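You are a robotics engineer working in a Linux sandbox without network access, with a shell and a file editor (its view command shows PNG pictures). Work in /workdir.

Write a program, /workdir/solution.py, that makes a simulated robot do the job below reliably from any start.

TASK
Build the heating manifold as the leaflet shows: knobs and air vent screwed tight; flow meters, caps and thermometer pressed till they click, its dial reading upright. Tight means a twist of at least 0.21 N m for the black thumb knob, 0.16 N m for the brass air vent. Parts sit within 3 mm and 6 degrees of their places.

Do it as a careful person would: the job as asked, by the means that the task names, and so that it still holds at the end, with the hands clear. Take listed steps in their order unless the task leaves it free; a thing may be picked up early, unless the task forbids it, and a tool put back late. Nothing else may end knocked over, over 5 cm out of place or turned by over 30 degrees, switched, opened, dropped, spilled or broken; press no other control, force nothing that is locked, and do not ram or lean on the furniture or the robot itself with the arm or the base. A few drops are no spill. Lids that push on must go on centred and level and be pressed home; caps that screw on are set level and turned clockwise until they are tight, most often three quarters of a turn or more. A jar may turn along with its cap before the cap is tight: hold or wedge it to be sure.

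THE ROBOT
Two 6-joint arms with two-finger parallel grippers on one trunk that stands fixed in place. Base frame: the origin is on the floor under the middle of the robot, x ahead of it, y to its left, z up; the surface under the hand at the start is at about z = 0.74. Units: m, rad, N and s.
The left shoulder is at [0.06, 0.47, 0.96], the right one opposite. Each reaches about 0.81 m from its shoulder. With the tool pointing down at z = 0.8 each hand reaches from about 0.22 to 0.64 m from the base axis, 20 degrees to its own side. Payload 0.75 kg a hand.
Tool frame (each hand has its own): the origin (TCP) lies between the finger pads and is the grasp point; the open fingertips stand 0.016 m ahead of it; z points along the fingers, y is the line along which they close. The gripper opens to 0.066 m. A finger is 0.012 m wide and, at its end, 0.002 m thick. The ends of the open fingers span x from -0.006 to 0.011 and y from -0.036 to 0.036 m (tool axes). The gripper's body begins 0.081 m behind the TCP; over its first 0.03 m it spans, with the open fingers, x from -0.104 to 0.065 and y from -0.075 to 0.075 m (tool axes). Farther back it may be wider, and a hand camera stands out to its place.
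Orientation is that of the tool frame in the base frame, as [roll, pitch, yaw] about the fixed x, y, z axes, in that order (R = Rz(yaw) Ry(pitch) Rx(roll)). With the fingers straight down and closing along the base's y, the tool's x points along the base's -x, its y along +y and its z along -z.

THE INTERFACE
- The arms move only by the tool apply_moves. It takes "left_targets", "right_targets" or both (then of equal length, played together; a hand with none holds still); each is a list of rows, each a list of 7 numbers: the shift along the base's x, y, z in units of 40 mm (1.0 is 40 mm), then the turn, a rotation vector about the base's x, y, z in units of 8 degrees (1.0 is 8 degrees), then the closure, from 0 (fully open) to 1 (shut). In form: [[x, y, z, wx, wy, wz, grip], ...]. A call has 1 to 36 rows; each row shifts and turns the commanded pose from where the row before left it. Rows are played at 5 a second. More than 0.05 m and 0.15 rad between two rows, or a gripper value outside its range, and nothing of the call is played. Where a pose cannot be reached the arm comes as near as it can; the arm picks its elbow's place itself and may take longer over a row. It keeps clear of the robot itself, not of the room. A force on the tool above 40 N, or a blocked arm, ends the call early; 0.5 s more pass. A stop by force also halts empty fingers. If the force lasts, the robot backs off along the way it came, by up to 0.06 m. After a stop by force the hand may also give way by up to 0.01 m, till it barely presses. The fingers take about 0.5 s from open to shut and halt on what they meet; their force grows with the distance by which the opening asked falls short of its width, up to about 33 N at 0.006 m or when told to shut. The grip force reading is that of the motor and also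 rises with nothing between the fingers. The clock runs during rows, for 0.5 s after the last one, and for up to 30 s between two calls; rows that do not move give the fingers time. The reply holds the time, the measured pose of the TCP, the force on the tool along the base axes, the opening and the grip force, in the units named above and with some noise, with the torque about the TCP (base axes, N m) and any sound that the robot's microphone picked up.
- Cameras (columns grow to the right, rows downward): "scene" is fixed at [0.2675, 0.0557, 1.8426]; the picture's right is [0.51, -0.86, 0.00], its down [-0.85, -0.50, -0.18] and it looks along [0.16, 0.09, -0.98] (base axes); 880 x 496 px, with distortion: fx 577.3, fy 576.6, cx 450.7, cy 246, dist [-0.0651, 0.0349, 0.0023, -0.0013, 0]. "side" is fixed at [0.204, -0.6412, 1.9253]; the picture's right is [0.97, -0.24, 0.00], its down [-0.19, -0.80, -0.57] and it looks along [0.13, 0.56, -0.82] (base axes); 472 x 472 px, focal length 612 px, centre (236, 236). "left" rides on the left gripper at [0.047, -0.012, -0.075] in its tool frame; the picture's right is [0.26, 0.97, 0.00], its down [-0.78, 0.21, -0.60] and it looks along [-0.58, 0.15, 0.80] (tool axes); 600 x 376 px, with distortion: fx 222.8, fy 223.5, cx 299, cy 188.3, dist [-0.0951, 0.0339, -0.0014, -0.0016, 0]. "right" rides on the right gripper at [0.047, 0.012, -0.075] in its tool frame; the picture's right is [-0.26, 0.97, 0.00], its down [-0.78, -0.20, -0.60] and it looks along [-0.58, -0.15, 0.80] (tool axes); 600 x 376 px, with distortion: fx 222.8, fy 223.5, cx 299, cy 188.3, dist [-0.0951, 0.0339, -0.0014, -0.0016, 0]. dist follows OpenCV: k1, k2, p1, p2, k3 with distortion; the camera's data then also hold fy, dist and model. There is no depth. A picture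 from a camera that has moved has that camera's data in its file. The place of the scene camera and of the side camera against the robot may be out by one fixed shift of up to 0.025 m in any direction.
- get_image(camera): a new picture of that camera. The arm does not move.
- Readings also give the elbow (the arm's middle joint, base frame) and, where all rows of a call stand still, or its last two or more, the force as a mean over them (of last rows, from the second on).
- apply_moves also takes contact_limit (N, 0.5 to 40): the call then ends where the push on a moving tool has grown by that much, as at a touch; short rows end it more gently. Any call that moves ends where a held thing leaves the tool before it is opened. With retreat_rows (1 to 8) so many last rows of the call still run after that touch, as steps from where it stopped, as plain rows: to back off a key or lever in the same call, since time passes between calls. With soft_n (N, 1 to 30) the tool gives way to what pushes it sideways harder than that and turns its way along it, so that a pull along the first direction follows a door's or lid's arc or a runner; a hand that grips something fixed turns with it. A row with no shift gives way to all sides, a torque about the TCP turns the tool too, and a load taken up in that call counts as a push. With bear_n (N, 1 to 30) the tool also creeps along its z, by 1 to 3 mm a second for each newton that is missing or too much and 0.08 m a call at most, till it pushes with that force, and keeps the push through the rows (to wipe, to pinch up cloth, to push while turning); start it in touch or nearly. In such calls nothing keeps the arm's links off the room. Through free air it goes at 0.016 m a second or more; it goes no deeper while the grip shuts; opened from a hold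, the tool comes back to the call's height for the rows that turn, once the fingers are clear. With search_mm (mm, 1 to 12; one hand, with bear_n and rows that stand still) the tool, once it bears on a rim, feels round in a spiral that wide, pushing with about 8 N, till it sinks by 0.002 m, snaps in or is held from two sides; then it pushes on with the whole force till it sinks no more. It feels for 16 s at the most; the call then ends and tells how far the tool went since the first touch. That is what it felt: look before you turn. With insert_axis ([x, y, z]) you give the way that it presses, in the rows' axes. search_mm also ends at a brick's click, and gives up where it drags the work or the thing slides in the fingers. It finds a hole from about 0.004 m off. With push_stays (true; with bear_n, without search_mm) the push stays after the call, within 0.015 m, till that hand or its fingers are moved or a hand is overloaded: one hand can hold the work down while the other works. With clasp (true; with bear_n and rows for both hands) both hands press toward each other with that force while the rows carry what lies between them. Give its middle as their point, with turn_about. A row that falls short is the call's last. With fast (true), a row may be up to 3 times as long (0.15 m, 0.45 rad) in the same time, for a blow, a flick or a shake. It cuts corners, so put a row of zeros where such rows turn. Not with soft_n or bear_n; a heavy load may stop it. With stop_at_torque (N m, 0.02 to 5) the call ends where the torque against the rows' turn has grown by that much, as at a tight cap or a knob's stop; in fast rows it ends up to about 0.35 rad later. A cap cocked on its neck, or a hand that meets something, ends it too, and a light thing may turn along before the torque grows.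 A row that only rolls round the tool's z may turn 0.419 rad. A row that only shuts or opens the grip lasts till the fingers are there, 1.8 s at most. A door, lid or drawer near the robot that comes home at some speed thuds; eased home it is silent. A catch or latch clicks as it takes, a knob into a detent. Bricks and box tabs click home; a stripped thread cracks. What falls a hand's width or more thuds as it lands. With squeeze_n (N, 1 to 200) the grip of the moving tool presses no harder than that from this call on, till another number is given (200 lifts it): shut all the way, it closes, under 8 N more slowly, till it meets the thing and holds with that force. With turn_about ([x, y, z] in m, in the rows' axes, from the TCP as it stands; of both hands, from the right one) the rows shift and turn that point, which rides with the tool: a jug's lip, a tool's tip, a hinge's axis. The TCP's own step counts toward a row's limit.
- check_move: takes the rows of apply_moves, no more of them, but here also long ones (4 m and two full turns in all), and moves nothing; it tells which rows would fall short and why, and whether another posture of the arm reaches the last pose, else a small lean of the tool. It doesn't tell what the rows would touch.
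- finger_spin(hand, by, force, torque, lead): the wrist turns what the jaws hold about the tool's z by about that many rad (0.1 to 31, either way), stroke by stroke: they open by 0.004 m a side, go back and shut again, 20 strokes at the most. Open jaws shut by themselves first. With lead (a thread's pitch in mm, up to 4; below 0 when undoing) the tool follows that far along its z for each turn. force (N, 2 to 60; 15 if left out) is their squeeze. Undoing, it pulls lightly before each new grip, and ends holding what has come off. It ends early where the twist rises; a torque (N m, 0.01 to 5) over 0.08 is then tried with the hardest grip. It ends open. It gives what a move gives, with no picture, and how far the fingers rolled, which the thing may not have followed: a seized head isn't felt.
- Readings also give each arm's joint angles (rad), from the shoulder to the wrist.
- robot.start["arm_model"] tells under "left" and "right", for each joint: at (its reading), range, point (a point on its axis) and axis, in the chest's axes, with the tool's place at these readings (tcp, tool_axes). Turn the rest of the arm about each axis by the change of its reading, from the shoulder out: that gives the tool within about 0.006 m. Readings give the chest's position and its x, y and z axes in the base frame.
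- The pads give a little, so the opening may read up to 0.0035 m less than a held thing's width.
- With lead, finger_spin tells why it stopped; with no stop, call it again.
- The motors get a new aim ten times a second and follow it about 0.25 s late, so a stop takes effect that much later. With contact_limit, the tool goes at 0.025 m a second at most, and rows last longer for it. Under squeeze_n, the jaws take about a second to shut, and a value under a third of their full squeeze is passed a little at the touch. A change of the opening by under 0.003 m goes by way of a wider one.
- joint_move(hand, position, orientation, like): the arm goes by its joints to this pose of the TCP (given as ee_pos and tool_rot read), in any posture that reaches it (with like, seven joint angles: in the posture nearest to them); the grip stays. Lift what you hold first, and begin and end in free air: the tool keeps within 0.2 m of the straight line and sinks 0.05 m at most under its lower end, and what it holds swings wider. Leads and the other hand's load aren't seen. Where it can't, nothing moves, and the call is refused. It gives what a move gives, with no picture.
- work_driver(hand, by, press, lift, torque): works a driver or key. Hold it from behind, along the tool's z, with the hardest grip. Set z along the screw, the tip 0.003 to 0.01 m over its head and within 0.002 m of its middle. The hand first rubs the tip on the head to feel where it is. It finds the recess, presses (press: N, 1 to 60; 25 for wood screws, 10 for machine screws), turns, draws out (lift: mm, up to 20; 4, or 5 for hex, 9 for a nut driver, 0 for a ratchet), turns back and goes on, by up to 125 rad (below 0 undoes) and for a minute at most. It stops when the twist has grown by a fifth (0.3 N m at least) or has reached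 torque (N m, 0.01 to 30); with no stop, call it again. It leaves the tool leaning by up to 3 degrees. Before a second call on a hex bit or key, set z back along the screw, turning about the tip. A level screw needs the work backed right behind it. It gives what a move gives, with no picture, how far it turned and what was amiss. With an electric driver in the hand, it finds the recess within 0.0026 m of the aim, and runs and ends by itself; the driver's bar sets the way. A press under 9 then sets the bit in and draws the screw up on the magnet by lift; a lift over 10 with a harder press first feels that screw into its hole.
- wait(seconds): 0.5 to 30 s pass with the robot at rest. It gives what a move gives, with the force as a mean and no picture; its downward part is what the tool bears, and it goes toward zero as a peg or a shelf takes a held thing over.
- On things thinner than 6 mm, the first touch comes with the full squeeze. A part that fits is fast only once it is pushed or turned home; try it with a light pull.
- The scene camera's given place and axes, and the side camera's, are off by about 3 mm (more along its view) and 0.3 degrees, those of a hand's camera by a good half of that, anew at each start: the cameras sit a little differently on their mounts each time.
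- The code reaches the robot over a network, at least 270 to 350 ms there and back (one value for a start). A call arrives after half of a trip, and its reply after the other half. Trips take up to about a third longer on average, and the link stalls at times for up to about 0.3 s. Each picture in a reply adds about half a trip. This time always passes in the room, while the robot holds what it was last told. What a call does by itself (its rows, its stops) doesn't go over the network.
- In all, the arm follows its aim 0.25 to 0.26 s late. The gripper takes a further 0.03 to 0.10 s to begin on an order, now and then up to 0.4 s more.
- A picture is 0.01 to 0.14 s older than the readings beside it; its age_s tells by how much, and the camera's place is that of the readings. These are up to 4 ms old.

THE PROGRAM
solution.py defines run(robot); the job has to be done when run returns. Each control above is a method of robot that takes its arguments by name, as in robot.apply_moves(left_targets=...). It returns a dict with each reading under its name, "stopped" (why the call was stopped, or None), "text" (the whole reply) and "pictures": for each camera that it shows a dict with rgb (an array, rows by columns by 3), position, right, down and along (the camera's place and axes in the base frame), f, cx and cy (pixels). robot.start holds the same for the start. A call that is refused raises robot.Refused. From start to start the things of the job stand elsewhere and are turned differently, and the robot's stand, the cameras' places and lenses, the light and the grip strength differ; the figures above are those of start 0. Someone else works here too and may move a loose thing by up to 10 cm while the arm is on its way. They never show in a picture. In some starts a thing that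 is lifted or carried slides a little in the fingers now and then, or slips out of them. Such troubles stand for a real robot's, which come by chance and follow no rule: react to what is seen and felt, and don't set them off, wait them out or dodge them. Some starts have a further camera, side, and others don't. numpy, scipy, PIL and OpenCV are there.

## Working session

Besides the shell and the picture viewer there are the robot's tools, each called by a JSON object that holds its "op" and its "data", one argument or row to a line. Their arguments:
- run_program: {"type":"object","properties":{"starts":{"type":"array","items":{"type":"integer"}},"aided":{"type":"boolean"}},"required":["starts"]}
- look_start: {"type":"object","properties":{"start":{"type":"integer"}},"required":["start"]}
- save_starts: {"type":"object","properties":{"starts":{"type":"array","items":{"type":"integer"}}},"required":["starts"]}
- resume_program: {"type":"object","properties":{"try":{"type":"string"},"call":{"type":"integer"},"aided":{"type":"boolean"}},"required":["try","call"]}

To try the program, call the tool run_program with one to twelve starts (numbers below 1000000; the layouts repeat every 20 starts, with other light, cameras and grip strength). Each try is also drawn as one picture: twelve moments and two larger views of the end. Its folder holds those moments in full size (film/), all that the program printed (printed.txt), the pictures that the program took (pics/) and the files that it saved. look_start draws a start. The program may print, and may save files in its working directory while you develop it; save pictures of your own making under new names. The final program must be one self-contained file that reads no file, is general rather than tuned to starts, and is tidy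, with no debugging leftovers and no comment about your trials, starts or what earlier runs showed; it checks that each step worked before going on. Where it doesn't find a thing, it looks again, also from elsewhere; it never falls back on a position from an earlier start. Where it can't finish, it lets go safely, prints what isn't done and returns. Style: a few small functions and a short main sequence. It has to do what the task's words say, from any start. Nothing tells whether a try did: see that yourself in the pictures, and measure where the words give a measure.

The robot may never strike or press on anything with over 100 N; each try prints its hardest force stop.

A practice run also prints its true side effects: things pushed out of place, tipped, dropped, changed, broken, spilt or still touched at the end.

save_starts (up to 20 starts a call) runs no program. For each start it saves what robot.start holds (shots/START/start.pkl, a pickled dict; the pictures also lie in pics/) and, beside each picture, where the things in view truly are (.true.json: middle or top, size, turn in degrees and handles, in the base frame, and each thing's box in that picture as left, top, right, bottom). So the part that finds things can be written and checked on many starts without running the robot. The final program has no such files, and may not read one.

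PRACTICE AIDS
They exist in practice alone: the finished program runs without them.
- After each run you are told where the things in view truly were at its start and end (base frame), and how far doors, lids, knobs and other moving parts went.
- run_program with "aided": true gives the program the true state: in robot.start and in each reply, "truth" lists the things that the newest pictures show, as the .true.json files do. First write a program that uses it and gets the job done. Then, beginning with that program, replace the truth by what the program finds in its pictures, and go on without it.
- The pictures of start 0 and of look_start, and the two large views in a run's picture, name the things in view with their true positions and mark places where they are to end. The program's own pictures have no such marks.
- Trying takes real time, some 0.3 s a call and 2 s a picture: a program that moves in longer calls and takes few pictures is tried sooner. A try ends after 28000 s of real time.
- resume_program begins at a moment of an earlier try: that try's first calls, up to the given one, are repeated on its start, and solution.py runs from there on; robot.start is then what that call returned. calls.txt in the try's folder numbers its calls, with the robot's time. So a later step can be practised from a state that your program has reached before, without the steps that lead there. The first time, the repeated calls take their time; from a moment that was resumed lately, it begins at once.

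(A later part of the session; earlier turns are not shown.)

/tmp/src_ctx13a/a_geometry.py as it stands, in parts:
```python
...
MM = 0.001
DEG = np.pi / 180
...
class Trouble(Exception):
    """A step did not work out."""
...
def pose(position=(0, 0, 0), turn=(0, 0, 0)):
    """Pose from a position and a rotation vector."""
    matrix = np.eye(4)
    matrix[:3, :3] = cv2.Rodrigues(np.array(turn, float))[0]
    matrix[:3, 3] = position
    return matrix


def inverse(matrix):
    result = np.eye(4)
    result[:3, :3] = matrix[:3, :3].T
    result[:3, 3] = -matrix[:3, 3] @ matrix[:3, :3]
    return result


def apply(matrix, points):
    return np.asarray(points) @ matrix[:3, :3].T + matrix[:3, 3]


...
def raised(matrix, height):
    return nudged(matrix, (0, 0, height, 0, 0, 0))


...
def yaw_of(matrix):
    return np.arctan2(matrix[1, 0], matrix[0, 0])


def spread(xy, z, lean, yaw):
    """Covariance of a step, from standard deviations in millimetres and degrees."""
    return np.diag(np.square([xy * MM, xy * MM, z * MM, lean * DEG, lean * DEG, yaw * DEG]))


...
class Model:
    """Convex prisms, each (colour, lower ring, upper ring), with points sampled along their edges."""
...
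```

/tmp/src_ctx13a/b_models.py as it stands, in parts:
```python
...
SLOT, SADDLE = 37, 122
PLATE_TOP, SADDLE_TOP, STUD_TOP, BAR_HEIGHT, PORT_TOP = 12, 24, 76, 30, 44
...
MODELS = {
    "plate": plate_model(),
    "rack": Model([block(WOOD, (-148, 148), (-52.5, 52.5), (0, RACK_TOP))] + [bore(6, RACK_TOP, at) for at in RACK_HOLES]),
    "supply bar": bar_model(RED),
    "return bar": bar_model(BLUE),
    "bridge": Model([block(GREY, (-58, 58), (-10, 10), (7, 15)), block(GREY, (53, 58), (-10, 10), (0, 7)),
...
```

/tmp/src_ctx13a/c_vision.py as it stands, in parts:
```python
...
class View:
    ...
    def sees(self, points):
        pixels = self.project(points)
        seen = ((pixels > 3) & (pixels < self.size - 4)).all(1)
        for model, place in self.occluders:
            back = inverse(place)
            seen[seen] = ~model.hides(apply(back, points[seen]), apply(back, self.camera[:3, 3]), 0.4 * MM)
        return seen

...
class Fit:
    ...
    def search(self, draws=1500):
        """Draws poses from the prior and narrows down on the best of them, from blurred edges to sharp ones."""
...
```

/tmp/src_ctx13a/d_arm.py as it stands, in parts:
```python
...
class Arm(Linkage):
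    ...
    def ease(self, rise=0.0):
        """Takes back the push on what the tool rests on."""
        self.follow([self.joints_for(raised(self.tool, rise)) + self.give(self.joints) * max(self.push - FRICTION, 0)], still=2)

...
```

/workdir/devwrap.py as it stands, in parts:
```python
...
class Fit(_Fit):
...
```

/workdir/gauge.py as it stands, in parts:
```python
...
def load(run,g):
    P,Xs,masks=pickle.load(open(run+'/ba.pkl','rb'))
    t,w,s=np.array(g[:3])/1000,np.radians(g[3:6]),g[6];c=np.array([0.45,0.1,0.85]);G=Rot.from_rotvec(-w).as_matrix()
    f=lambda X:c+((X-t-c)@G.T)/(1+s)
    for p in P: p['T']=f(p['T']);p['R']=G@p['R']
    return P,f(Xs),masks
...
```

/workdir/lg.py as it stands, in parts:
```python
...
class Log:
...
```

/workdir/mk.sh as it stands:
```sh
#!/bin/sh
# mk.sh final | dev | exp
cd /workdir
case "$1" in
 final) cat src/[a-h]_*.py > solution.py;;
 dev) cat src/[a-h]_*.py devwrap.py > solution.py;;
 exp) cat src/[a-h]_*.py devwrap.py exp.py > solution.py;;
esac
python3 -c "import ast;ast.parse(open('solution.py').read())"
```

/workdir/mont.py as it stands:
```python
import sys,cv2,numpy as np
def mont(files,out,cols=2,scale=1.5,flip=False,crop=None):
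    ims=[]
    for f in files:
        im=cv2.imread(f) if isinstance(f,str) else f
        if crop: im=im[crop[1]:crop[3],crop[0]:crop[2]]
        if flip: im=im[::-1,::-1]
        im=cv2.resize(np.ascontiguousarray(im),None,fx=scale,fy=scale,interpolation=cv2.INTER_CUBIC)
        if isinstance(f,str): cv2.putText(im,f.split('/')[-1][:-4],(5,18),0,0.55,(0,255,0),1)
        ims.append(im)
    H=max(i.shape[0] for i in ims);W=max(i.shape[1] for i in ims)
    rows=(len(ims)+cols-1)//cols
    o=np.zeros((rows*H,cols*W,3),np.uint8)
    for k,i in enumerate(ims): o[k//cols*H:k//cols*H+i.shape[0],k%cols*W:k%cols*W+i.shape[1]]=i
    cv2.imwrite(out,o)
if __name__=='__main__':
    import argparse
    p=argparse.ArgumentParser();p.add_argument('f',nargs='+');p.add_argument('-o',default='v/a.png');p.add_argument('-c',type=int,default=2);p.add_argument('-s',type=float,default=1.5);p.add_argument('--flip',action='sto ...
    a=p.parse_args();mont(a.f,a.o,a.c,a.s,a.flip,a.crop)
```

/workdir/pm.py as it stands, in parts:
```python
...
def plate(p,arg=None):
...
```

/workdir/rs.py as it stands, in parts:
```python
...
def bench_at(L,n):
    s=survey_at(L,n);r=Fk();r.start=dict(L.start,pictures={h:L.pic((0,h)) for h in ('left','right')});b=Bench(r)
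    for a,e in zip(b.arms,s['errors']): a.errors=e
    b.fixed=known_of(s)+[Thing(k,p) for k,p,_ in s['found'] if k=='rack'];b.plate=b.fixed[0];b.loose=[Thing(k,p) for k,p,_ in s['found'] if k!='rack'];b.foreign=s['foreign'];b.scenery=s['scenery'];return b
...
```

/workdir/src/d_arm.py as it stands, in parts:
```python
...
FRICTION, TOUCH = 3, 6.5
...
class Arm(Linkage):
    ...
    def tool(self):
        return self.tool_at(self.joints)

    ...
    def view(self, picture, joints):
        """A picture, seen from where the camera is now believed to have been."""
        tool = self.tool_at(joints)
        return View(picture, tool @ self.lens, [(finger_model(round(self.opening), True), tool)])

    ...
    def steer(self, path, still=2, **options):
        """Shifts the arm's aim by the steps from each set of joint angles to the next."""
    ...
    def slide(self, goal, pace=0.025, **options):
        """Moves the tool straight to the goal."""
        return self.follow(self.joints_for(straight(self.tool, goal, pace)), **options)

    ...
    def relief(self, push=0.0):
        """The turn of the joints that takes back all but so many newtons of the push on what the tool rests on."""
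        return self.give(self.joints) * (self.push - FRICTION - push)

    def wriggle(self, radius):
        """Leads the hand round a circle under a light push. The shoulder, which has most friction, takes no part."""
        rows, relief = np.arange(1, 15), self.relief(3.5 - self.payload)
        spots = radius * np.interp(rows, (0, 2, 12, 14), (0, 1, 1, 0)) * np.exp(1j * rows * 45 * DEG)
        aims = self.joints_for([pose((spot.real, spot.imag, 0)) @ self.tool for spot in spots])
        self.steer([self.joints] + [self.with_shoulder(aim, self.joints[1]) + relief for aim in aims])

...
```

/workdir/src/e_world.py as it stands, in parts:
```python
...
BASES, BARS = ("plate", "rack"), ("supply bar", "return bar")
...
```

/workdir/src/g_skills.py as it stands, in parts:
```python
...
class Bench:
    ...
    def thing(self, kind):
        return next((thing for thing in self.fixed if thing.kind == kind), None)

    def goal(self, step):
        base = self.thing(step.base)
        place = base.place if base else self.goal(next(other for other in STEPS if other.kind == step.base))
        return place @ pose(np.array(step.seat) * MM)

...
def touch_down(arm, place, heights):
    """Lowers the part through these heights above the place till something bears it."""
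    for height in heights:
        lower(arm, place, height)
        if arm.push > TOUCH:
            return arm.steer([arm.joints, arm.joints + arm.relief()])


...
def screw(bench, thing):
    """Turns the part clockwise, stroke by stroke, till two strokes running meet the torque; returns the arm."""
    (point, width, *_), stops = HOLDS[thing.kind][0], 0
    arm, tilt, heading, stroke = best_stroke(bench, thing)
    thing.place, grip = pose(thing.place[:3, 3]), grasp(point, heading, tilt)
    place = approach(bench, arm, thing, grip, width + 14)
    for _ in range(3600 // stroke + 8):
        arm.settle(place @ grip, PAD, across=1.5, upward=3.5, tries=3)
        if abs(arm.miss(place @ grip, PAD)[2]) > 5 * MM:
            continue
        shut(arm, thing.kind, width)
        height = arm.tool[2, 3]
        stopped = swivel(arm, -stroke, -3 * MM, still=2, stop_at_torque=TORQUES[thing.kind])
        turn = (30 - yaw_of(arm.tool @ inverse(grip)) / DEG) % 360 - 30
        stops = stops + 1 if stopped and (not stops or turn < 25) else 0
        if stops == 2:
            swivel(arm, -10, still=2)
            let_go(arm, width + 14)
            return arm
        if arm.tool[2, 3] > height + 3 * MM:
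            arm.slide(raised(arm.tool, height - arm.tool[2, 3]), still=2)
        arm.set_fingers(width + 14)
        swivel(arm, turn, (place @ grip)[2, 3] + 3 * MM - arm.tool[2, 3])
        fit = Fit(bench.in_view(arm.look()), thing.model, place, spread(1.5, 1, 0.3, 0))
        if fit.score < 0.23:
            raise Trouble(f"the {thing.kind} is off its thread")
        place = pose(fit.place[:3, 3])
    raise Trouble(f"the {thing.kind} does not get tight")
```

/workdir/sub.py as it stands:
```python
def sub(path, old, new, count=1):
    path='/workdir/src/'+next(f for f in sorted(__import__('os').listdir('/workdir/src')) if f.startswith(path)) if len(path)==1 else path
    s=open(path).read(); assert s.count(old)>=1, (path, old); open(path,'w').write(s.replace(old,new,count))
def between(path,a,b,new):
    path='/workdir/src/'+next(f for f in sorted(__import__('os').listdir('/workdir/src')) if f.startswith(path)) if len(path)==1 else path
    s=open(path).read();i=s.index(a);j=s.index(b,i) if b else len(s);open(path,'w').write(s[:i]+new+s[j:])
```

```bash
cd /workdir && python3 lg.py 032_253 241 242 243 245 >/dev/null; ./ll 032 253 708 780 150 | cut -c1-150 | grep -v "assembly\|travel" | head -44
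```

```text
709 found 14 of 14, cpu 19
709 insert(485.3 252.6 746.3|-0.4 0.2 y0) 0.61
709 vent(562.6 -47.2 793.6|4.5 2.8 y-0.1) 0.43
709 -> cpu21
709 do_step 6
709 screw vent(562.6 -47.2 793.6|4.5 2.8 y-0.1)
709 stroke R,45,70,80
709 approach R vent(562.6 -47.2 793.6 y0) (-1.1 -3 56.1|14 41.6 y-110) 43
711 fit#262 vent 0.37/0.90 [-2.9 -1.2 3.7|-4.4 2.9 0]
714 fit#263 vent 0.35/0.95 [-0.4 -0.7 -0.3|-0.7 0.2 0]
720 settle R (561.3 -47.1 853.1|11.6 36.8 y-111) -> True [0.1 0 -0.4|0.3 0.3 0.1]
720 -> (559.3 -49.1 797|3.1 5.1 y-0.1)
720 settle R (561.3 -47.1 853.1|11.6 36.8 y-111) -> True [0.1 0 -0.4|0.3 0.3 0.1]
721 shut R vent 29 -> w29.6 F[0 0 2]
722 swivel R -80 003 -> False (562 -46.8 852.9|38.5 -7.9 y169.3)w28.8 F[ -9 -11 5]
724 swivel R 81.53 002359 -> False (558.8 -48.7 845|11 36.5 y-109.8)w43.3 F[-12 -7 1]
725 fit#264 vent 0.29/0.96 [-0.2 -0.2 0|0 0.1 0]
729 settle R (558 -52.3 853.1|14 41.6 y-110) -> True [-0.2 -0.5 -1.2|-0.8 0.3 0]
730 shut R vent 29 -> w30.9 F[ 0 -1 3]
731 swivel R -80 003 -> False (555.6 -45.1 855|45.5 -8.7 y171)w30.9 F[ -8 -10 5]
733 swivel R 80.61 0.008279 -> False (556.2 -53 856.5|14.1 41.9 y-110)w42.7 F[-10 -5 2]
734 fit#265 vent 0.31/0.90 [2.5 5.1 0.6|-0.1 0.2 0]
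736 settle R (560.5 -47.2 853.6|14 41.6 y-110) -> True [-0.8 -0.3 -1.6|-1.1 -0.2 0.1]
737 shut R vent 29 -> w30.5 F[-6 -4 3]
738 swivel R -80 003 -> False (561.9 -46.2 856.7|45.9 -8.8 y171.1)w30.5 F[-11 -14 6]
740 swivel R 80.55 0.006931 -> False (558.9 -45.7 856.6|13.2 43.1 y-109.9)w43.5 F[-10 -6 2]
741 fit#266 vent 0.31/0.89 [0.7 1.1 -0.5|0 0 0]
742 settle R (561.2 -46.1 853.1|14 41.6 y-110) -> True [0.5 1.3 -0.9|-0.9 -0.2 -0.1]
743 shut R vent 29 -> w30.6 F[-10 -7 4]
744 swivel R -80 003 -> False (561.4 -46.2 854.9|45.2 -9.5 y172.6)w30.2 F[-11 -12 6]
746 swivel R 80.37 0.003312 -> False (561 -49.5 853.4|13.9 42.4 y-110.2)w43.4 F[-11 -6 2]
747 fit#267 vent 0.35/0.89 [0.2 0.2 -0.8|0 0.1 0]
749 settle R (561.4 -45.9 852.3|14 41.6 y-110) -> True [0 -0.3 -0.5|-0.6 0 0]
750 shut R vent 29 -> w30.6 F[-5 -3 2]
751 swivel R -80 003 -> False (563.5 -46.9 853.9|45.1 -9.5 y172.1)w29.5 F[-13 -16 6]
753 swivel R 80.64 0.006618 -> False (559.6 -45.9 855.7|13.4 42.5 y-110.3)w42.9 F[-11 -7 2]
754 fit#268 vent 0.29/0.90 [0.3 -0.1 0.1|-0.1 -0.1 0]
755 settle R (561.7 -46.1 852.4|14 41.6 y-110) -> True [1 0.5 1.4|-0.3 -0.1 -0.6]
756 shut R vent 29 -> w29.7 F[-4 -4 2]
757 swivel R -80 003 -> False (562.6 -46.2 852.4|44.7 -9.3 y172.1)w29.3 F[-14 -16 5]
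759 swivel R 80.46 0.0009964 -> False (561.3 -47.5 849.5|13.6 42.4 y-109.5)w43.7 F[-12 -5 2]
760 fit#269 vent 0.39/0.83 [-0.1 0.8 -0.8|0 0.2 0]
760 settle R (561.6 -45.2 851.6|14 41.6 y-110) -> True [0 0.6 1.5|-0.8 0 -0.6]
761 shut R vent 29 -> w29.2 F[-6 -3 1]
```

View /workdir/v/a.png

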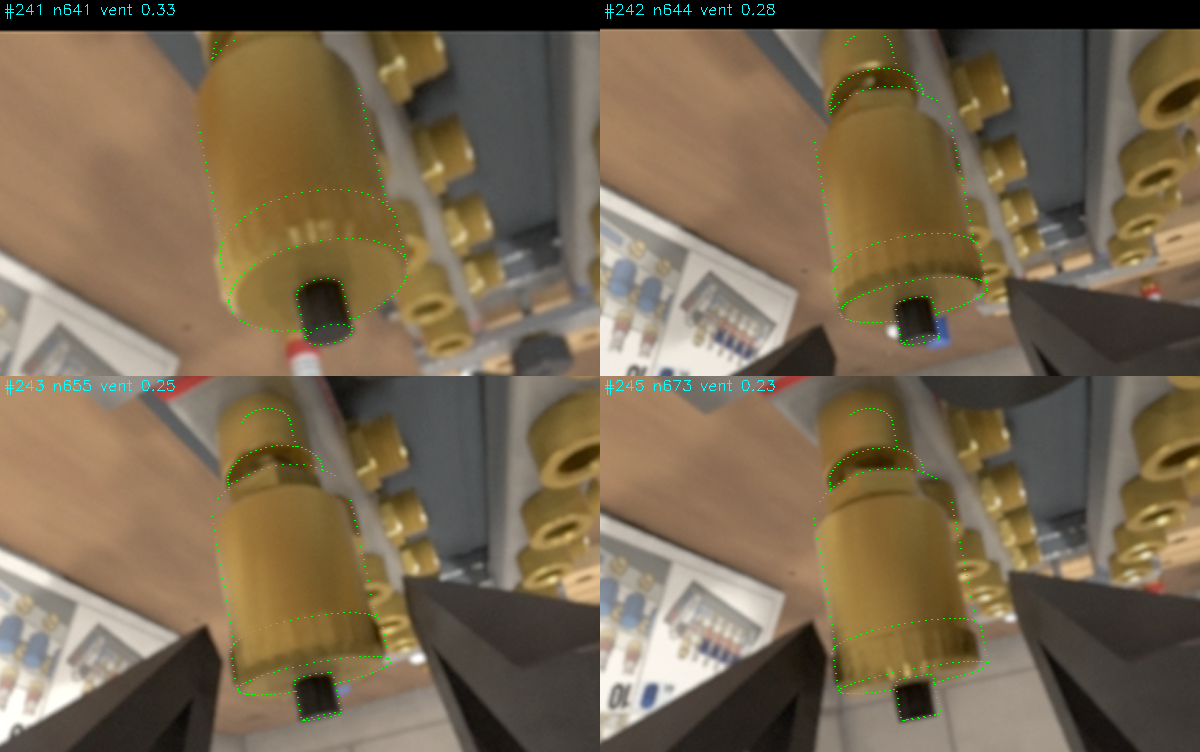

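```bash
cd /workdir && ./ll 032 256 640 676 150 | cut -c1-150 | grep -v "assembly\|travel" | tail -30;  ./ll 032 256 706 740 150 | cut -c1-150 | grep -v "assembly\|travel" | head -30
```

```text
641 swivel R 91.11 0005255 -> False (492.4 -44.1 848.8|-1.3 40.7 y-89.7)w42.6 F[-11 -6 2]
642 fit#210 vent 0.52/0.81 [0.4 0.5 -0.3|-0.1 -0.2 0]
646 settle R (497.9 -44.5 851.8|0 41 y-90) -> True [-0.2 -0.2 -2.1|0.1 0.1 -0.1]
647 shut R vent 29 -> w30.6 F[4 2 6]
648 swivel R -90 003 -> False (497.9 -44.5 853|41.4 -2.2 y-179.1)w30.6 F[ -7 -10 7]
650 swivel R 90.95 0.001587 -> False (497.6 -48.3 845|-0.2 40.7 y-89.6)w43.5 F[-12 -6 1]
651 fit#211 vent 0.49/0.81 [-0.4 -0.3 -0.1|0.1 0.2 0]
656 settle R (497.5 -44.9 851.7|0 41 y-90) -> False [1.3 1 3.2|0.9 -0.6 0]
657 shut R vent 29 -> w28.9 F[-1 -2 3]
658 swivel R -90 003 -> False (496.6 -44.3 848|40.2 -2 y-177.7)w29.4 F[-3 -7 0]
660 swivel R 89.95 0.006641 -> False (494.5 -47.3 851.6|0 39.9 y-90.7)w43.3 F[-11 -7 1]
661 fit#212 vent 0.49/0.81 [0.5 0.4 -0.4|-0.1 0 0]
662 settle R (498 -44.5 851.3|0 41 y-90) -> True [-0.1 0.7 -1.2|0.1 1.1 0.1]
663 shut R vent 29 -> w30.7 F[-9 -6 2]
664 !! apply_moves stopped in row 4 (right hand): the torque grew by the amount asked | 
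664 swivel R -90 003 -> True (497.2 -40.8 851.7|9.7 38.8 y-101.9)w29.2 F[-5 0 -4]
666 swivel R 13.22 0.002753 -> False (494.9 -42.2 846.9|0.1 40.3 y-88.4)w43.1 F[-12 -8 2]
667 fit#213 vent 0.49/0.80 [0 0.3 0.1|0 -0.1 0]
670 settle R (498 -44.3 851.3|0 41 y-90) -> True [-0.3 -0.1 -2.3|-0.7 0.9 -0.1]
671 shut R vent 29 -> w30.3 F[1 0 4]
672 !! apply_moves stopped in row 6 (right hand): the force on the tool passed its limit at 40 N  | 
672 TROUBLE in swivel : stopped in row 6 (right hand): the force on the tool passed its limit at 40 N 
672 free_hands 
674 let_go R 38.3 -> 
675 survey 6
710 found 14 of 14, cpu 2
710 vent(498.7 -44.5 791.2|2.5 2.6 y-0.1) 0.56
710 -> cpu5
710 do_step 6
710 screw vent(498.7 -44.5 791.2|2.5 2.6 y-0.1)
710 stroke R,36,100,120
710 approach R vent(498.7 -44.5 791.2 y0) (0.3 -1.8 56.5|-5.9 35.4 y-80) 43
712 fit#230 vent 0.49/0.83 [0.2 0.6 1.3|-2.1 -0.5 0]
715 fit#231 vent 0.52/0.85 [0.6 -0.5 1.4|0.5 -0.7 0]
720 settle R (498.8 -44.7 850.4|-4.9 33.8 y-79.4) -> True [0.3 0.5 -2|-0.2 0.7 0]
720 -> (499.6 -44.4 793.8|-1.1 1.6 y0)
720 settle R (498.8 -44.7 850.4|-4.9 33.8 y-79.4) -> True [0.3 0.5 -2|-0.2 0.7 0]
721 shut R vent 29 -> w30.5 F[-12 -9 3]
722 !! apply_moves stopped in row 3 (right hand): the torque grew by the amount asked | 
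722 swivel R -120 003 -> True (497.4 -44 851.7|-3.4 33.9 y-80.4)w30.3 F[-11 -5 -3]
724 swivel R 1.519 0.0002373 -> False (494.4 -43.8 844.4|-5.1 33.5 y-78.5)w43.2 F[-14 -9 1]
725 fit#232 vent 0.47/0.88 [-0.2 -1 0.7|-0.1 0.1 0]
729 settle R (499.7 -47.3 851.1|-5.9 35.4 y-80) -> True [0.3 1 0.9|0.3 -0.2 0]
730 shut R vent 29 -> w30.7 F[-7 -5 3]
731 !! apply_moves stopped in row 3 (right hand): the torque grew by the amount asked | 
731 swivel R -120 003 -> True (497.9 -48.6 850.1|-4.8 35.1 y-82.2)w30.8 F[-10 -6 -2]
732 swivel R -10 -> False (497.4 -46.4 849.4|0.3 35.7 y-89.3)w29.7 F[17 12 -5]
734 let_go R 43 -> 
734 -> R
734 check_seat R vent(498.7 -44.5 791.2 y0) vent@(0, -84, 32)
735 fit#234 vent 0.49/0.84 [0.3 -0.2 -3.5|-2.2 -0.2 0]
735 do_step 7
735 next_move 7 -> Move(1.4 flow meter(402.4 445.4 740.1|-0.1 -0.2 y0) L tilt31 w15 own) cpu5
735 pick Move(1.4 flow meter(402.4 445.4 740.1|-0.1 -0.2 y0) L tilt31 w15 own)
735 approach L flow meter(402.4 445.4 740.1|-0.1 -0.2 y0) (0.6 1 54.7|-14.9 -26.5 y60) 39
```

```bash
cd /workdir && grep -n "do_step [2-6]\|stroke\|screw" runs/032_start259/log.txt | cut -c1-120; ./ll 032 259 120 175 150 | cut -c1-150 | grep "bridge\|lower\|wrigg" | tail -24; grep -h "stroke" runs/032_*/log.txt | awk '{print $4}' | sort | uniq -c | sort -rn | head -20
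```

```text
184: 115   271 do_step 2
222: 137   313 do_step 3
288: 196   434 do_step 4
352: 249   545   screw knob(537.5 267.7 806.0|0.0 0.0 y70.2)
353: 249   545     stroke L,0,30,180
442: 344   847 do_step 5
478: 366   896   screw knob(538.3 23.7 806.0|0.0 0.0 y70.2)
479: 366   896     stroke L,41,0,90
624: 541  1296 do_step 6
659: 565  1335   screw vent(575.6 60.9 799.0|0.0 0.0 y-19.6)
660: 565  1335     stroke L,45,10,90
134 feed L (536.7 267 786.3|-0.1 0.2 y-0.3) bridge@(0, 122, 47) -> True
136 check_seat L bridge(537.5 267.7 787 y0.2) bridge@(0, 122, 47)
137 fit#89 bridge 0.53/0.78 [-3.8 -0.4 1.3|-0.3 0 0.1]
137 next_move 3 -> Move(7.1 bridge(586.2 -51.7 740|-0.2 0.1 y10.2) R tilt36 w20 aside)
137 pick Move(7.1 bridge(586.2 -51.7 740|-0.2 0.1 y10.2) R tilt36 w20 aside)
137 approach R bridge(586.2 -51.7 740|-0.2 0.1 y10.2) (-1.9 0 22|36 0 y180) 44
141 fit#90 bridge 0.94/0.77 [-1.9 -1.6 2.2|0 -0.1 -0.4]
144 fit#91 bridge 0.87/0.82 [1.1 -0.1 -0.7|-0.4 -0.4 0.1]
154 shut R bridge 20 -> w19.3 F[-5 -5 3]
156 fit#92 bridge 0.68/0.80 [2.4 -1 -0.3|-0.5 -0.8 0]
156 fit#93 bridge 0.71/0.80 [2.5 -1.2 -0.3|-1.9 -1.2 0]
156 fit#94 bridge 0.71/0.82 [2.6 -1.3 -0.3|-2.5 -1.2 -0.1]
158 fit#95 bridge 0.63/0.78 [-0.2 -0.3 0.1|-0.3 0 -0.2]
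158 fit#96 bridge 0.65/0.80 [-0.1 -0.5 0.2|-0.7 -0.2 -0.3]
158 fit#97 bridge 0.64/0.80 [-0.1 -0.5 0.2|-0.7 -0.4 -0.3]
161 lower R (324 104 740 y90) 4 -> [0.7 0.1 4|0.8 0 -0.2]w19.3 F[-1 -2 3]
162 lower R (324 104 740 y90) 1 -> [-0.1 -0.2 0|0.8 0.1 -0.1]w19.3 F[-1 -2 3]
163 lower R (324 104 740 y90) -2 -> [-1 0.2 -1.1|0.9 0.1 0.5]w19.3 F[-5 -8 5]
164 lower R (324 104 740 y90) -5 -> [-0.3 1.7 -1.4|1.1 0 0.2]w19.3 F[-3 -7 7]
169 fit#98 bridge 0.92/0.67 [-1.5 -1.8 0.6|-0.3 0.1 0.1]
169 next_move 3 -> Move(2.6 bridge(323.5 104.4 740 y89.8) L tilt36 w20 own)
169 pick Move(2.6 bridge(323.5 104.4 740 y89.8) L tilt36 w20 own)
169 approach L bridge(323.5 104.4 740 y89.8) (-1.9 0 22|36 0 y180) 44
173 fit#99 bridge 0.87/0.69 [1.7 -3 2|-0.4 0 -0.3]
      5 R,41,90,90
      3 R,36,90,100
      2 R,45,80,80
      2 R,25,110,130
      2 R,18,110,130
      2 L,10,50,170
      2 L,0,30,180
      1 R,49,80,80
      1 R,45,70,80
      1 R,41,80,70
      1 R,36,100,120
      1 R,31,110,130
      1 L,49,0,80
      1 L,45,10,90
      1 L,41,0,90
      1 L,10,60,180
      1 L,0,70,180
      1 L,0,60,180
      1 L,0,50,180
      1 L,0,40,180
```

```bash
cd /workdir && ./ll 032 259 249 345 150 | cut -c1-130 | grep -v "assembly\|travel\|fit#" | head -64; grep -n '"knob"' src/b_models.py; sed -n '/^def finger_model/,/^MODELS/p' src/b_models.py
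```

```text
249 let_go L 53 -> 
249 screw knob(537.5 267.7 806 y70.2)
249 stroke L,0,30,180
249 approach L knob(537.5 267.7 806 y0) (3 1.7 24 y-150) 43
257 settle L (539.5 269.1 831.6|0.3 0.5 y-150) -> True [0.9 0.1 1.9|0 0.2 -0.3]
257 -> (536.6 267.5 807.6|-0.3 -0.5 y0)
257 settle L (539.5 269.1 831.6|0.3 0.5 y-150) -> True [0.9 0.1 1.9|0 0.2 -0.3]
258 shut L knob 29 -> w28.7 F[ 9 -3 -1]
259 swivel L -180 003 -> False (533.8 265 839.3|-3 0.5 y30.4)w28.7 F[-10 4 0]
262 swivel L 179.7 0.01477 -> False (539.1 270.4 837.4|1.1 0.1 y-150)w43 F[14 -5 -3]
264 settle L (539.2 269.7 831.4 y-150) -> True [-0.2 0.8 -1.8|0.1 1.3 0]
265 shut L knob 29 -> w28.8 F[-2 1 3]
266 swivel L -180 003 -> False (534.4 265.2 831.7|-3.1 1 y30.8)w29 F[ 1 0 13]
268 swivel L 179.2 0.002339 -> False (539.1 268.7 829.1|1.1 -0.1 y-150.6)w43.4 F[14 -5 -4]
269 settle L (538.9 268.9 831.4 y-150) -> True [-0.3 -0.2 2.4|0.2 1.1 0.6]
270 shut L knob 29 -> w28.9 F[11 -4 -1]
271 swivel L -180 003 -> False (534.3 265.6 828.5|-3.2 0.9 y30)w28.9 F[-5 2 8]
273 swivel L 180 0.005819 -> False (538.7 269.8 831.2|0.9 -0.3 y-150.6)w43.1 F[12 -4 -3]
274 settle L (539 269.3 830.8 y-150) -> True [0.3 -1 -0.3|0.4 0.9 0.6]
275 shut L knob 29 -> w28.7 F[11 -4 -1]
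276 swivel L -180 003 -> False (534.8 265.7 830.5|-2.9 0.7 y30.1)w29.1 F[-3 1 6]
278 swivel L 179.9 0.003117 -> False (538.7 270.5 830.1|1.1 -0.1 y-150.7)w43.1 F[11 -4 -4]
280 settle L (538.9 269.2 830.6 y-150) -> True [0.2 0.1 -0.2|0.5 1.1 -0.2]
281 shut L knob 29 -> w28.8 F[12 -4 -1]
282 swivel L -180 003 -> False (534.7 265.6 829.7|-3 1.5 y31)w29 F[-2 2 5]
284 swivel L 179 0.003776 -> False (538.2 269.7 829.8|1 -0.6 y-150.6)w43.1 F[13 -3 -3]
285 settle L (538.9 269 829.8 y-150) -> True [0.5 -0.5 -0.2|0.7 1 0.6]
286 shut L knob 29 -> w28.4 F[10 -4 -1]
287 swivel L -180 003 -> False (534.9 265.7 829|-3.1 1.3 y29.9)w29.6 F[ 6 -2 5]
289 swivel L 180.1 0.003588 -> False (539.5 269.2 829.4|1.1 -0.6 y-150.4)w43.1 F[13 -4 -4]
290 settle L (538.9 269.2 829.5 y-150) -> True [-0.8 -0.4 -0.2|0.8 1 0.5]
291 shut L knob 29 -> w29 F[11 -4 -1]
292 swivel L -180 003 -> False (534 265.3 829|-3.1 1.3 y30)w29.1 F[ 2 -1 5]
294 swivel L 180 0.003428 -> False (537.9 270.7 828.8|1.1 -0.6 y-150.4)w43.1 F[ 8 -3 -5]
299 settle L (538.8 269.2 828.8 y-150) -> True [0.8 -0.6 -3.2|-0.4 0.1 0.3]
300 shut L knob 29 -> w28.6 F[ 1 -1 4]
301 swivel L -180 003 -> False (535.2 266.3 831.1|-1.9 0.4 y30.7)w28.5 F[ 0 0 -8]
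303 swivel L 179.3 0.0006544 -> False (539.3 270.7 829|0.2 0.1 y-150.8)w43.5 F[12 -4 -4]
305 settle L (538.8 269.2 828.3 y-150) -> True [-0.1 -0.9 -0.9|0.1 0.1 0]
306 shut L knob 29 -> w28.5 F[ 8 -3 -1]
307 swivel L -180 003 -> False (534.2 265.7 828.6|-2.1 1.1 y30.5)w28.4 F[14 -6 0]
309 swivel L 179.5 0.002505 -> False (538 268.9 828.1|-0.2 -0.6 y-150.4)w43.3 F[10 -3 -5]
310 settle L (538.8 269 827.9 y-150) -> True [0.8 0 -0.2|0.6 -0.3 0.4]
311 shut L knob 29 -> w28.2 F[10 -4 -1]
312 swivel L -180 003 -> False (535.1 266 827.8|-1.7 0.9 y30.4)w28.3 F[11 -4 0]
314 swivel L 179.6 0.002932 -> False (538.6 270 828.5|0 -0.2 y-150.5)w43.4 F[12 -5 -3]
315 settle L (538.9 269 827.2 y-150) -> True [0.4 -0.9 -1.1|0.3 -0.1 0.6]
316 shut L knob 29 -> w27.8 F[ 9 -4 -1]
317 swivel L -180 003 -> False (534.3 265.5 828.1|-1.7 1.1 y30.1)w27.9 F[ 9 -4 0]
319 swivel L 179.9 0.002079 -> False (538.6 270.6 827.1|0.1 -0.4 y-150.4)w43.2 F[12 -5 -4]
321 settle L (538.8 269.2 826.9 y-150) -> True [0.9 -0.3 -0.7|0.6 0.1 0.1]
322 shut L knob 29 -> w28 F[10 -3 -1]
323 swivel L -180 003 -> False (534.9 265.7 826.6|-2.2 1.4 y31)w28.4 F[13 -5 0]
325 swivel L 179 0.003174 -> False (538.8 269.2 825.1|0 -1 y-150.9)w43.3 F[13 -4 -4]
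326 settle L (538.9 269.3 826.2 y-150) -> True [0.3 -0.2 1|1 0 1]
327 shut L knob 29 -> w28.3 F[12 -5 -1]
328 swivel L -180 003 -> False (534.3 265.6 824.9|-1.9 1.5 y30.5)w28.6 F[12 -5 0]
330 swivel L 179.5 0.004263 -> False (538.4 269.2 826.5|0.1 -1 y-151.5)w43.5 F[12 -4 -3]
332 settle L (538.8 269.2 825.7 y-150) -> True [0 -0.7 -1.1|0.8 0.2 -0.1]
333 shut L knob 29 -> w28.3 F[10 -4 -1]
334 !! apply_moves stopped in row 6 (left hand): the torque grew by the amount asked | 
334 swivel L -180 003 -> True (539.8 267.9 827|-0.2 -1.3 y-176.9)w28.4 F[-1 0 0]
336 swivel L 26.87 0.002384 -> False (540.5 270.2 830|0.7 -0.8 y-148.2)w43 F[ 2 -1 -4]
338 settle L (538.9 269.3 825.5 y-150) -> True [-0.2 0.2 -2.1|1.2 0.5 -0.1]
72:    "knob": turned((BRASS, 8, 0, 5.3), (DARK, 14.5, 5.3, 18.1), more=[bore(3, 18.1), bore(3, -0.1)]),
def finger_model(opening, solid=False):
    """Both fingers in the tool's frame: their open frames, or their bulk, which hides things."""
    solids = []
    for side in (1, -1):
        def cut(x, z):
            return x, (side * (opening / 2 + 0.102 * (16 - z)), side * (opening / 2 + 2.5 + 0.29 * (16 - z))), z
        solids += [wedge(DARK, cut((-6.8, 12.9), -1.2), cut((-0.7, 8.9), 16)),
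                   wedge(DARK, cut((-25.9, -16.5), -55.4), cut((-6.8, 3), -1.2)),
                   wedge(DARK, cut((11.2, 22.6), -42.8), cut((3, 12.9), -1.2)),
                   wedge(DARK, cut((22.9, 27.3), -55.4), cut((11.2, 25.2), -42.8)),
                   wedge(DARK, cut((-25, 26), -66), cut((-25.9, 27.3), -55.4))]
        if solid:
            solids += [wedge(DARK, cut((-22, 14), -46), cut((-6, 6), -1.2)),
                       block(DARK, (-27, 30.5), (side * (opening / 2 + 6), side * (opening / 2 + 33)), (-81, -46))]
    return Model(solids, 50 if solid else 2)


OPEN_PORT = Model([bore(6, 13)], 1)
MODELS = {
```

```bash
cd /workdir && cat lg.py | head -40; grep -h "truly\|bridge" /dev/null; ls runs/032_start259/pics | wc -l; ls runs/032_start259/pics | head -5
```

```text
# python3 lg.py RUN fit-numbers...  -> v/a.png
import os;os.environ['OPENBLAS_NUM_THREADS']='1'
exec(open('/workdir/replay.py').read())
from mont import mont
import sys
class Log:
    def __init__(s,folder):
        s.folder=glob.glob('/workdir/runs/'+folder.replace('_','*start'))[0] if not folder.startswith('runs') else folder;s.__dict__.update(pickle.load(open(s.folder+'/log.pkl','rb')))
        s.files=dict(zip([c[0] for c in s.calls if c[1]=='get_image'],pic_files(s.folder)))
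    def pic(s,no): return read_pic(s.files[no[0]] if no[0] else f'{s.folder}/pics/000_{no[1]}.png')
    def model(s,k): return MODELS[k] if isinstance(k,str) else Model(s.assemblies[k],3)
    def view(s,e):
        occ=[]
        for k,p in e['occ']:
            if isinstance(k,str): occ.append((MODELS[k],p))
            else: occ.append((finger_model(k[1],True),p))
        return View(s.pic(e['no']),e['camera'],occ)
    def render(s,i,crop=True,guess=False):
        e=s.events[i];v=s.view(e);m=s.model(e['kind']);o=Outline(v,m,e['place'],900);px=np.clip(v.project(apply(e['place'],m.corners)),0,v.size)
        c=(px.min(0)+px.max(0))/2;h=max(50,.6*np.ptp(px[:,0]),.96*np.ptp(px[:,1]))
        if not crop or h>220: c,h=v.size/2,v.size[0]/2
        W,H=600,376;sc=W/2/h;M=np.array([[sc,0,W/2-sc*c[0]],[0,sc,H/2-sc*c[1]]]);im=cv2.warpAffine((255*(v.picture['rgb']/255.)**.75).astype(np.uint8),M,(W,H),flags=cv2.INTER_CUBIC)
        for oo,col in [(o,(0,255,0))]+[(Outline(v,m,e['guess'],500),(255,0,255))]*guess:
            for p in (oo.pixels*sc+M[:,2]).round().astype(int):
                if 0<=min(p) and p[0]<W and p[1]<H: im[p[1],p[0]:p[0]+2]=col
        cv2.putText(im,'#%d n%d %s %.2f'%(i,e['n'],e['kind'],e['score']),(3,14),0,.5,(0,255,255),1);return im[...,::-1].copy()
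    def truth(s,n,name):
        for c in s.calls:
            if c[0]==n: return [(t['centre'],t.get('yaw'),t.get('tilt')) for t in c[3].get('truth',[]) if name in t['name']]
if __name__=='__main__':
    ims=[]
    for a in sys.argv[1:]:
        if '_' in a: L=Log(a)
        elif a[0]=='n': ims.append(cv2.resize((255*(L.pic((int(a[1:]),))['rgb']/255.)**.75).astype(np.uint8)[...,::-1],(600,376)))
        else: ims.append(L.render(int(a.strip('fg')),'f' not in a,'g' in a))
    mont(ims,'/workdir/v/a.png',2 if len(ims)<5 else 3,1 if len(ims)<5 else .7)
446
000_left.json
000_left.png
000_right.json
000_right.png
000_scene.json
```

```bash
cd /workdir && cat > t_byaw.py <<'EOF'
# python3 t_byaw.py RUN y : yaw of the bridge on the stud at plate y (mm) against the plate, through a run
exec(open('rs.py').read())
L=Log(A[0]);y=float(A[1]);s=L.surveys[0];b=bench_at(L,s['n']);plate=b.plate.place;goal=plate@pose((0,y*MM,47*MM));seen=set();out=[]
bars=[(MODELS[k],plate@pose((x*MM,0,SADDLE_TOP*MM))) for k,x in zip(BARS,(SLOT,-SLOT))]
M=Model([*MODELS['plate'].solids,*[(c,*(apply(inverse(plate)@p,r*MM)/MM for r in rings)) for m,p in bars for c,*rings in m.solids]],3)
for e in L.events:
    if e['n'] in seen or e['n']<int(A[2]) or e['no'][1]=='scene': continue
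    seen.add(e['n']);v=L.view(e);v.occluders=[o for o in v.occluders if o[0] not in (MODELS['bridge'],MODELS['supply bar'],MODELS['return bar'],MODELS['plate'])]
    pts=apply(goal,MODELS['bridge'].core)
    if v.sees(pts).mean()<.6 or np.linalg.norm(v.camera[:3,3]-goal[:3,3])>.2: continue
    v.occluders.append((MODELS['bridge'],goal));a=Fit(v,M,plate,spread(4,4,1.5,1.5));v.occluders.pop()
    f=Fit(v,MODELS['bridge'],a.place@pose((0,y*MM,47*MM)),spread(1,1,.3,3))
    if a.score>.25 and f.score>.3: out.append('%d:%.1f'%(e['n'],(yaw_of(f.place)-yaw_of(a.place))/DEG))
print(*out)
EOF
python3 t_byaw.py 032_259 122 135; grep -n "do_step" runs/032_start259/log.txt | awk '{printf "%s:%s ", $5,$2}'
```

```text
137:-0.1 235:-0.3 237:-0.6 251:-0.3 254:-0.1 263:5.2 269:5.2 274:5.1 279:5.1 285:5.1 290:5.1 295:5.1 304:5.2 310:5.1 315:5.2 320:5.1 326:5.1 331:5.1 337:5.2 877:4.8 879:4.8 898:5.0 900:4.8 924:4.8 1070:5.1 1072:5.0
0:38 1:90 2:115 3:137 4:196 5:344 6:541 7:683 8:713 9:742 10:775 11:836 12:865 13:886 14:910 15:932 16:962 17:986 :2195 :2308 
```

```bash
cd /workdir && cat > cz.py <<'EOF'
# python3 cz.py RUN arm from to : read TCP, width, force per call
exec(open('rs.py').read())
L=Log(A[0]);h=A[1]
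for n,name,kw,r in L.calls:
    if int(A[2])<=n<=int(A[3]) and h+'_targets' in kw:
        rows=np.array(kw[h+'_targets']);print(n,len(rows),'cmd',np.round(rows[:,:3].sum(0)*40,1),'zmin %.1f'%(np.cumsum(rows[:,2]).min()*40),'->',np.round(np.array(r[h+'_ee_pos'])*1000,1),'w%.1f'%(r[h+'_gripper_width']*1000),np.round(r[h+'_ft_force']),np.round(r[h+'_joint angles'],3)[[1,3]])
EOF
python3 cz.py 032_259 left 250 270; python3 lg.py 032_259 n254 n263 n251 n269
```

```text
250 15 cmd [-0.7  3.4 -5.1] zmin -5.1 -> [532.6 278.5 889.2] w43.4 [-0. -0.  2.] [0.64 1.19]
252 3 cmd [ -3.4  -2.9 -18.9] zmin -18.9 -> [530.6 275.1 870.8] w43.4 [-1.  1.  2.] [0.66 1.21]
253 4 cmd [ -1.7   1.2 -27.3] zmin -27.3 -> [528.2 276.1 840.6] w43.4 [-6.  2.  0.] [0.7  1.25]
255 2 cmd [ 3.8 -2.   5.8] zmin 5.8 -> [529.8 275.7 833.4] w43.4 [13. -5. -4.] [0.7  1.28]
256 2 cmd [-1.4 -0.1 -3.5] zmin -3.5 -> [528.  275.2 830.2] w43.4 [13. -4. -2.] [0.69 1.3 ]
257 2 cmd [ 0.9  0.3 -0. ] zmin -0.0 -> [528.  275.4 830.4] w43.4 [ 9. -3. -4.] [0.69 1.3 ]
258 1 cmd [0. 0. 0.] zmin 0.0 -> [528.  275.3 830.7] w28.7 [ 8. -3. -1.] [0.69 1.3 ]
259 36 cmd [-5.2 -3.6 -0.1] zmin -3.7 -> [523.  271.3 840.5] w28.7 [-11.   4.   1.] [0.71 1.24]
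260 3 cmd [ -3.    1.3 -22.4] zmin -22.4 -> [524.6 272.2 830.1] w28.9 [-3.  1. 16.] [0.73 1.24]
261 1 cmd [0. 0. 0.] zmin 0.0 -> [523.3 272.7 821. ] w43.0 [2. 0. 3.] [0.74 1.24]
262 35 cmd [ 9.5  2.4 31. ] zmin 0.8 -> [528.6 276.8 838.1] w43.0 [14. -5. -3.] [0.68 1.31]
264 2 cmd [ -3.    0.1 -18.6] zmin -18.6 -> [528.7 275.3 834. ] w43.0 [2. 0. 3.] [0.68 1.31]
265 1 cmd [0. 0. 0.] zmin 0.0 -> [528.5 275.4 833.6] w28.8 [-5.  3.  4.] [0.68 1.31]
266 36 cmd [-6.6 -3.2 -5.7] zmin -6.4 -> [523.6 271.5 832.9] w29.0 [ 2. -1. 14.] [0.72 1.23]
267 1 cmd [0. 0. 0.] zmin 0.0 -> [522.9 271.8 833.3] w43.4 [-6.  2.  0.] [0.72 1.23]
268 35 cmd [ 9.2  2.6 17.5] zmin -0.2 -> [528.6 275.2 829.8] w43.4 [14. -5. -4.] [0.69 1.31]
270 1 cmd [0. 0. 0.] zmin 0.0 -> [528.4 275.3 830.1] w28.9 [11. -4. -1.] [0.69 1.31]
```

View /workdir/v/a.png

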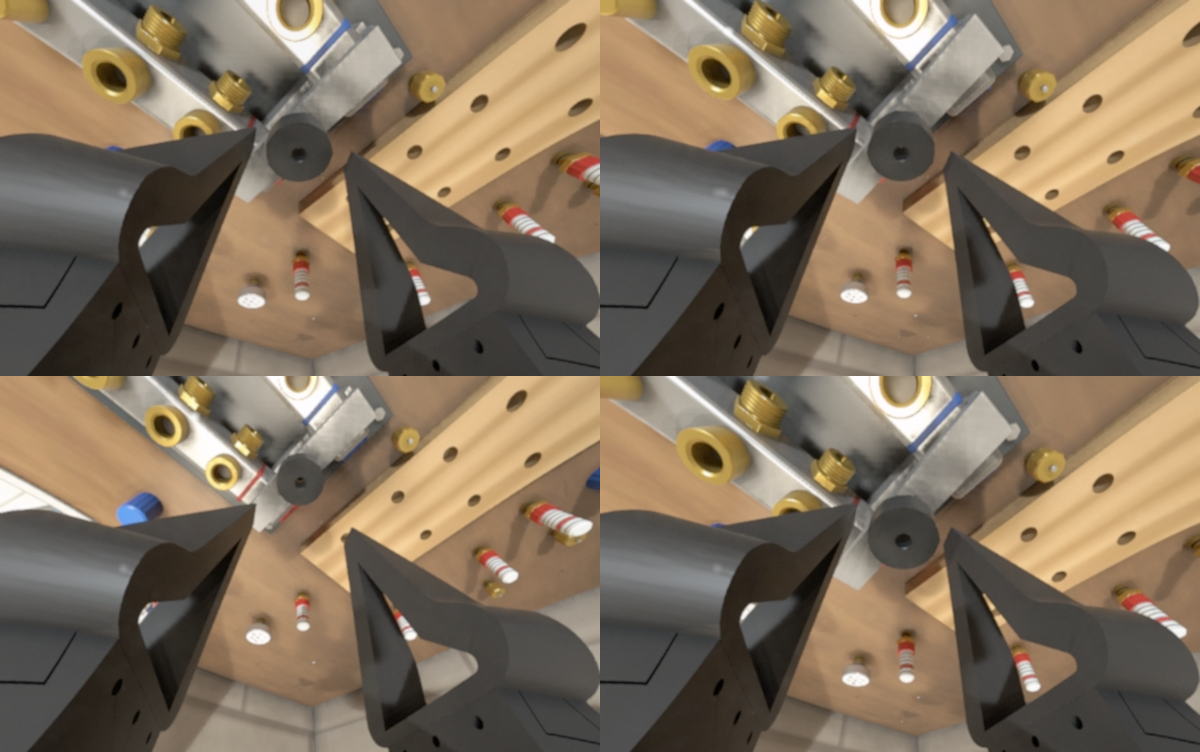

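```bash
cd /workdir && cat > t_drop.py <<'EOF'
import glob,re,pickle,sys,numpy as np
R=[]
for f in sorted(sum((glob.glob('runs/%s_*/log.txt'%r) for r in sys.argv[1:]),[])):
    C={c[0]:c for c in pickle.load(open(f[:-3]+'pkl','rb'))['calls']};kind=None;k=0
    for l in open(f,errors='replace'):
        m=re.search(r'^ *(\d+) +\d+ +screw (\w+)',l)
        if m: kind=m[2];k=0
        if 'check_seat' in l or 'TROUBLE' in l: kind=None
        if not kind: continue
        m=re.search(r'stroke [LR],(\d+)',l)
        if m: tilt=int(m[1])
        m=re.search(r'^ *(\d+) +\d+ +settle .* -> \w+ \[\S+ \S+ (\S+)\|',l)
        if m: miss=float(m[2])
        m=re.search(r'^ *(\d+) +\d+ +shut ([LR])',l)
        if m: n0=int(m[1]);h={'L':'left','R':'right'}[m[2]];k+=1
        m=re.search(r'^ *(\d+) +\d+ +swivel [LR] (\d+)',l)
        if m and kind=='knob':
            z=lambda n:C[n][3][h+'_ee_pos'][2]*1000;n=next(n for n in range(n0+1,int(m[1])+1) if C[n][3][h+'_gripper_width']>.036)
            R.append((int(f.split('/')[1][-3:]),n,k,tilt,z(n0+1)-z(n0),n-n0,C[n-1][3][h+'_ft_force'][2],z(n-1)-z(n0)-miss,z(n)-z(n0)-miss,z(n+1)-z(n0)-miss))
R=np.array(R);np.set_printoptions(precision=1,suppress=True,linewidth=200)
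print('start call stroke tilt rise calls F | above goal: before open, after open, after return')
print(len(R),'strokes; lowest after opening:');print(R[np.argsort(R[:,8])[:16]])
for t in ((0,5),(5,20),(20,50)):
    s=R[(R[:,3]>=t[0])&(R[:,3]<t[1])];print(t,len(s),'after open %.1f±%.1f'%(s[:,8].mean(),s[:,8].std()),'return %.1f±%.1f min %.1f'%(s[:,9].mean(),s[:,9].std(),s[:,9].min()),'slides',(s[:,5]>2).sum())
for a,b in ((-20,3),(3,6.5),(6.5,10),(10,14),(14,40)):
    s=R[(R[:,6]>=a)&(R[:,6]<b)];d=s[:,8]-s[:,7];print('F',a,b,len(s),'drop %.1f±%.1f'%(d.mean(),d.std()))
EOF
python3 t_drop.py 030 032
```

```text
start call stroke tilt rise calls F | above goal: before open, after open, after return
620 strokes; lowest after opening:
[[243.  387.    1.   36.  -17.8   2.    3.5 -18.2 -21.5   0.9]
 [243.  460.   12.   36.  -17.4   2.    4.1 -20.9 -21.4   0.4]
 [243.  493.   17.   36.  -17.9   2.    4.  -18.3 -20.5   1.4]
 [243.  454.   11.   36.  -17.5   2.    7.1 -15.5 -20.4  -2.4]
 [243.  506.   19.   36.  -17.6   2.    3.3 -17.2 -20.4   0.7]
 [243.  466.   13.   36.  -17.9   2.    1.9 -18.9 -20.3   2. ]
 [243.  440.    9.   36.  -17.4   2.    2.1 -18.2 -20.3   1. ]
 [243.  414.    5.   36.  -17.1   2.    1.9 -17.  -20.1   1.7]
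 [243.  407.    4.   36.  -17.9   2.    2.  -17.7 -20.    1.8]
 [243.  393.    2.   36.  -17.4   2.    3.6 -17.9 -19.9   2.1]
 [243.  480.   15.   36.  -17.2   2.    2.4 -17.8 -19.8   1.8]
 [243.  433.    8.   36.  -17.7   2.    1.3 -18.4 -19.7   2.1]
 [243.  474.   14.   36.  -16.9   2.    4.3 -17.  -19.3  -0. ]
 [243.  420.    6.   36.  -18.    2.    4.8 -18.2 -19.3   0.2]
 [243.  426.    7.   36.  -18.    2.    2.6 -18.2 -19.    1.7]
 [243.  525.   22.   36.  -17.7   2.    2.5 -17.1 -19.    2.7]]
(0, 5) 203 after open -0.1±1.7 return 0.8±1.9 min -6.4 slides 1
(5, 20) 152 after open 0.9±2.3 return 1.0±2.3 min -4.8 slides 0
(20, 50) 265 after open -4.9±7.4 return -0.8±2.6 min -6.1 slides 0
F -20 3 276 drop -0.4±1.1
F 3 6.5 297 drop -0.9±1.7
F 6.5 10 38 drop -0.5±1.5
F 10 14 7 drop -0.4±1.1
F 14 40 2 drop -7.8±1.3
```

```bash
cd /workdir && python3 - <<'EOF'
import glob,re,collections
D=collections.defaultdict(list)
for f in sorted(glob.glob('runs/029_*/log.txt')+glob.glob('runs/03[02]_*/log.txt')):
    for l in open(f):
        m=re.match(r'\s*(\d+)\s+\d+\s+insert ([LR]) ([a-z ]+)@',l)
        if m: kind=m[3]
        m=re.search(r' (lower|wriggle) .*\[(\S+) (\S+) (\S+)\|.*F\[\s*(\S+)\s+(\S+)\s+(\S+)\]',l)
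        if m: h=float(m[4]);F=m[7]
        if re.search(' press [LR]',l): D[kind].append((h,F,'True' in l))
for k,v in D.items():
    print(k,len(v),' '.join('%.1f/%s%s'%(h,F,'' if ok else 'FAIL') for h,F,ok in sorted(v) if h>4 or not ok))
EOF
sed -n '/"cap"/p;/"insert"/p' src/b_models.py
```

```text
flow meter 86 4.1/5 4.3/4 4.4/4 4.5/5 4.7/5 5.3/5 5.5/3 5.5/8 6.0/5
cap 91 4.1/4 4.1/4 4.2/7 4.3/4 4.5/3 4.6/4 4.7/3 4.8/4 5.1/4 5.1/4 6.0/3 6.4/8 7.1/4FAIL 7.1/4FAIL 7.7/12 8.9/9 10.7/11 11.0/10 11.0/11 12.0/9 12.2/11 12.4/8 12.5/9 12.9/8
thermometer 24 4.3/9 4.3/9 4.6/10 4.6/7 4.7/10 4.7/8 4.9/8 5.0/10 5.0/9 5.1/6 5.1/8 5.3/7 5.4/8 5.6/11 5.6/6 5.6/7 5.7/9 5.8/9 5.9/7 5.9/9 6.7/11 6.8/10
    "insert": turned((BRASS, 5.7, 0, 12), (BRASS, 9, 12, 24), (GREY, 1.6, 24, 28)),
    "cap": turned((BLUE, 14.3, 0, 32.2), (BLUE, 14.3, 32.2, 35.2, 12.2), more=[bore(11.5, -0.1)]),
```

```bash
cd /workdir && python3 - <<'EOF'
exec(open('sub.py').read())
sub('d','''    def wriggle(self, radius):''','''    def ease(self):
        """Takes back the push on what the tool rests on; tells whether there was any."""
        touches = self.push > TOUCH
        if touches:
            self.steer([self.joints, self.joints + self.relief()])
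        return touches

    def wriggle(self, radius):''')
sub('g','''        if arm.push > TOUCH:
            return arm.steer([arm.joints, arm.joints + arm.relief()])
''','''        if arm.ease():
            return
''')
sub('g','''            arm.slide(raised(arm.tool, height - arm.tool[2, 3]), still=2)
''','''            arm.slide(raised(arm.tool, height - arm.tool[2, 3]), still=2)
            arm.ease()
''')
sub('g','''        if fit.score < 0.23:
            raise Trouble(f"the {thing.kind} is off its thread")
        place = pose(fit.place[:3, 3])
''','''        place = pose(fit.place[:3, 3]) if fit.score > 0.23 else place
''')
from PIL import Image
print(Image.open('runs/032_start250/film.png').size,Image.open('runs/032_start250/film/11_2517s.png').size)
EOF
sh mk.sh dev
```

```text
(1280, 1000) (640, 400)
```

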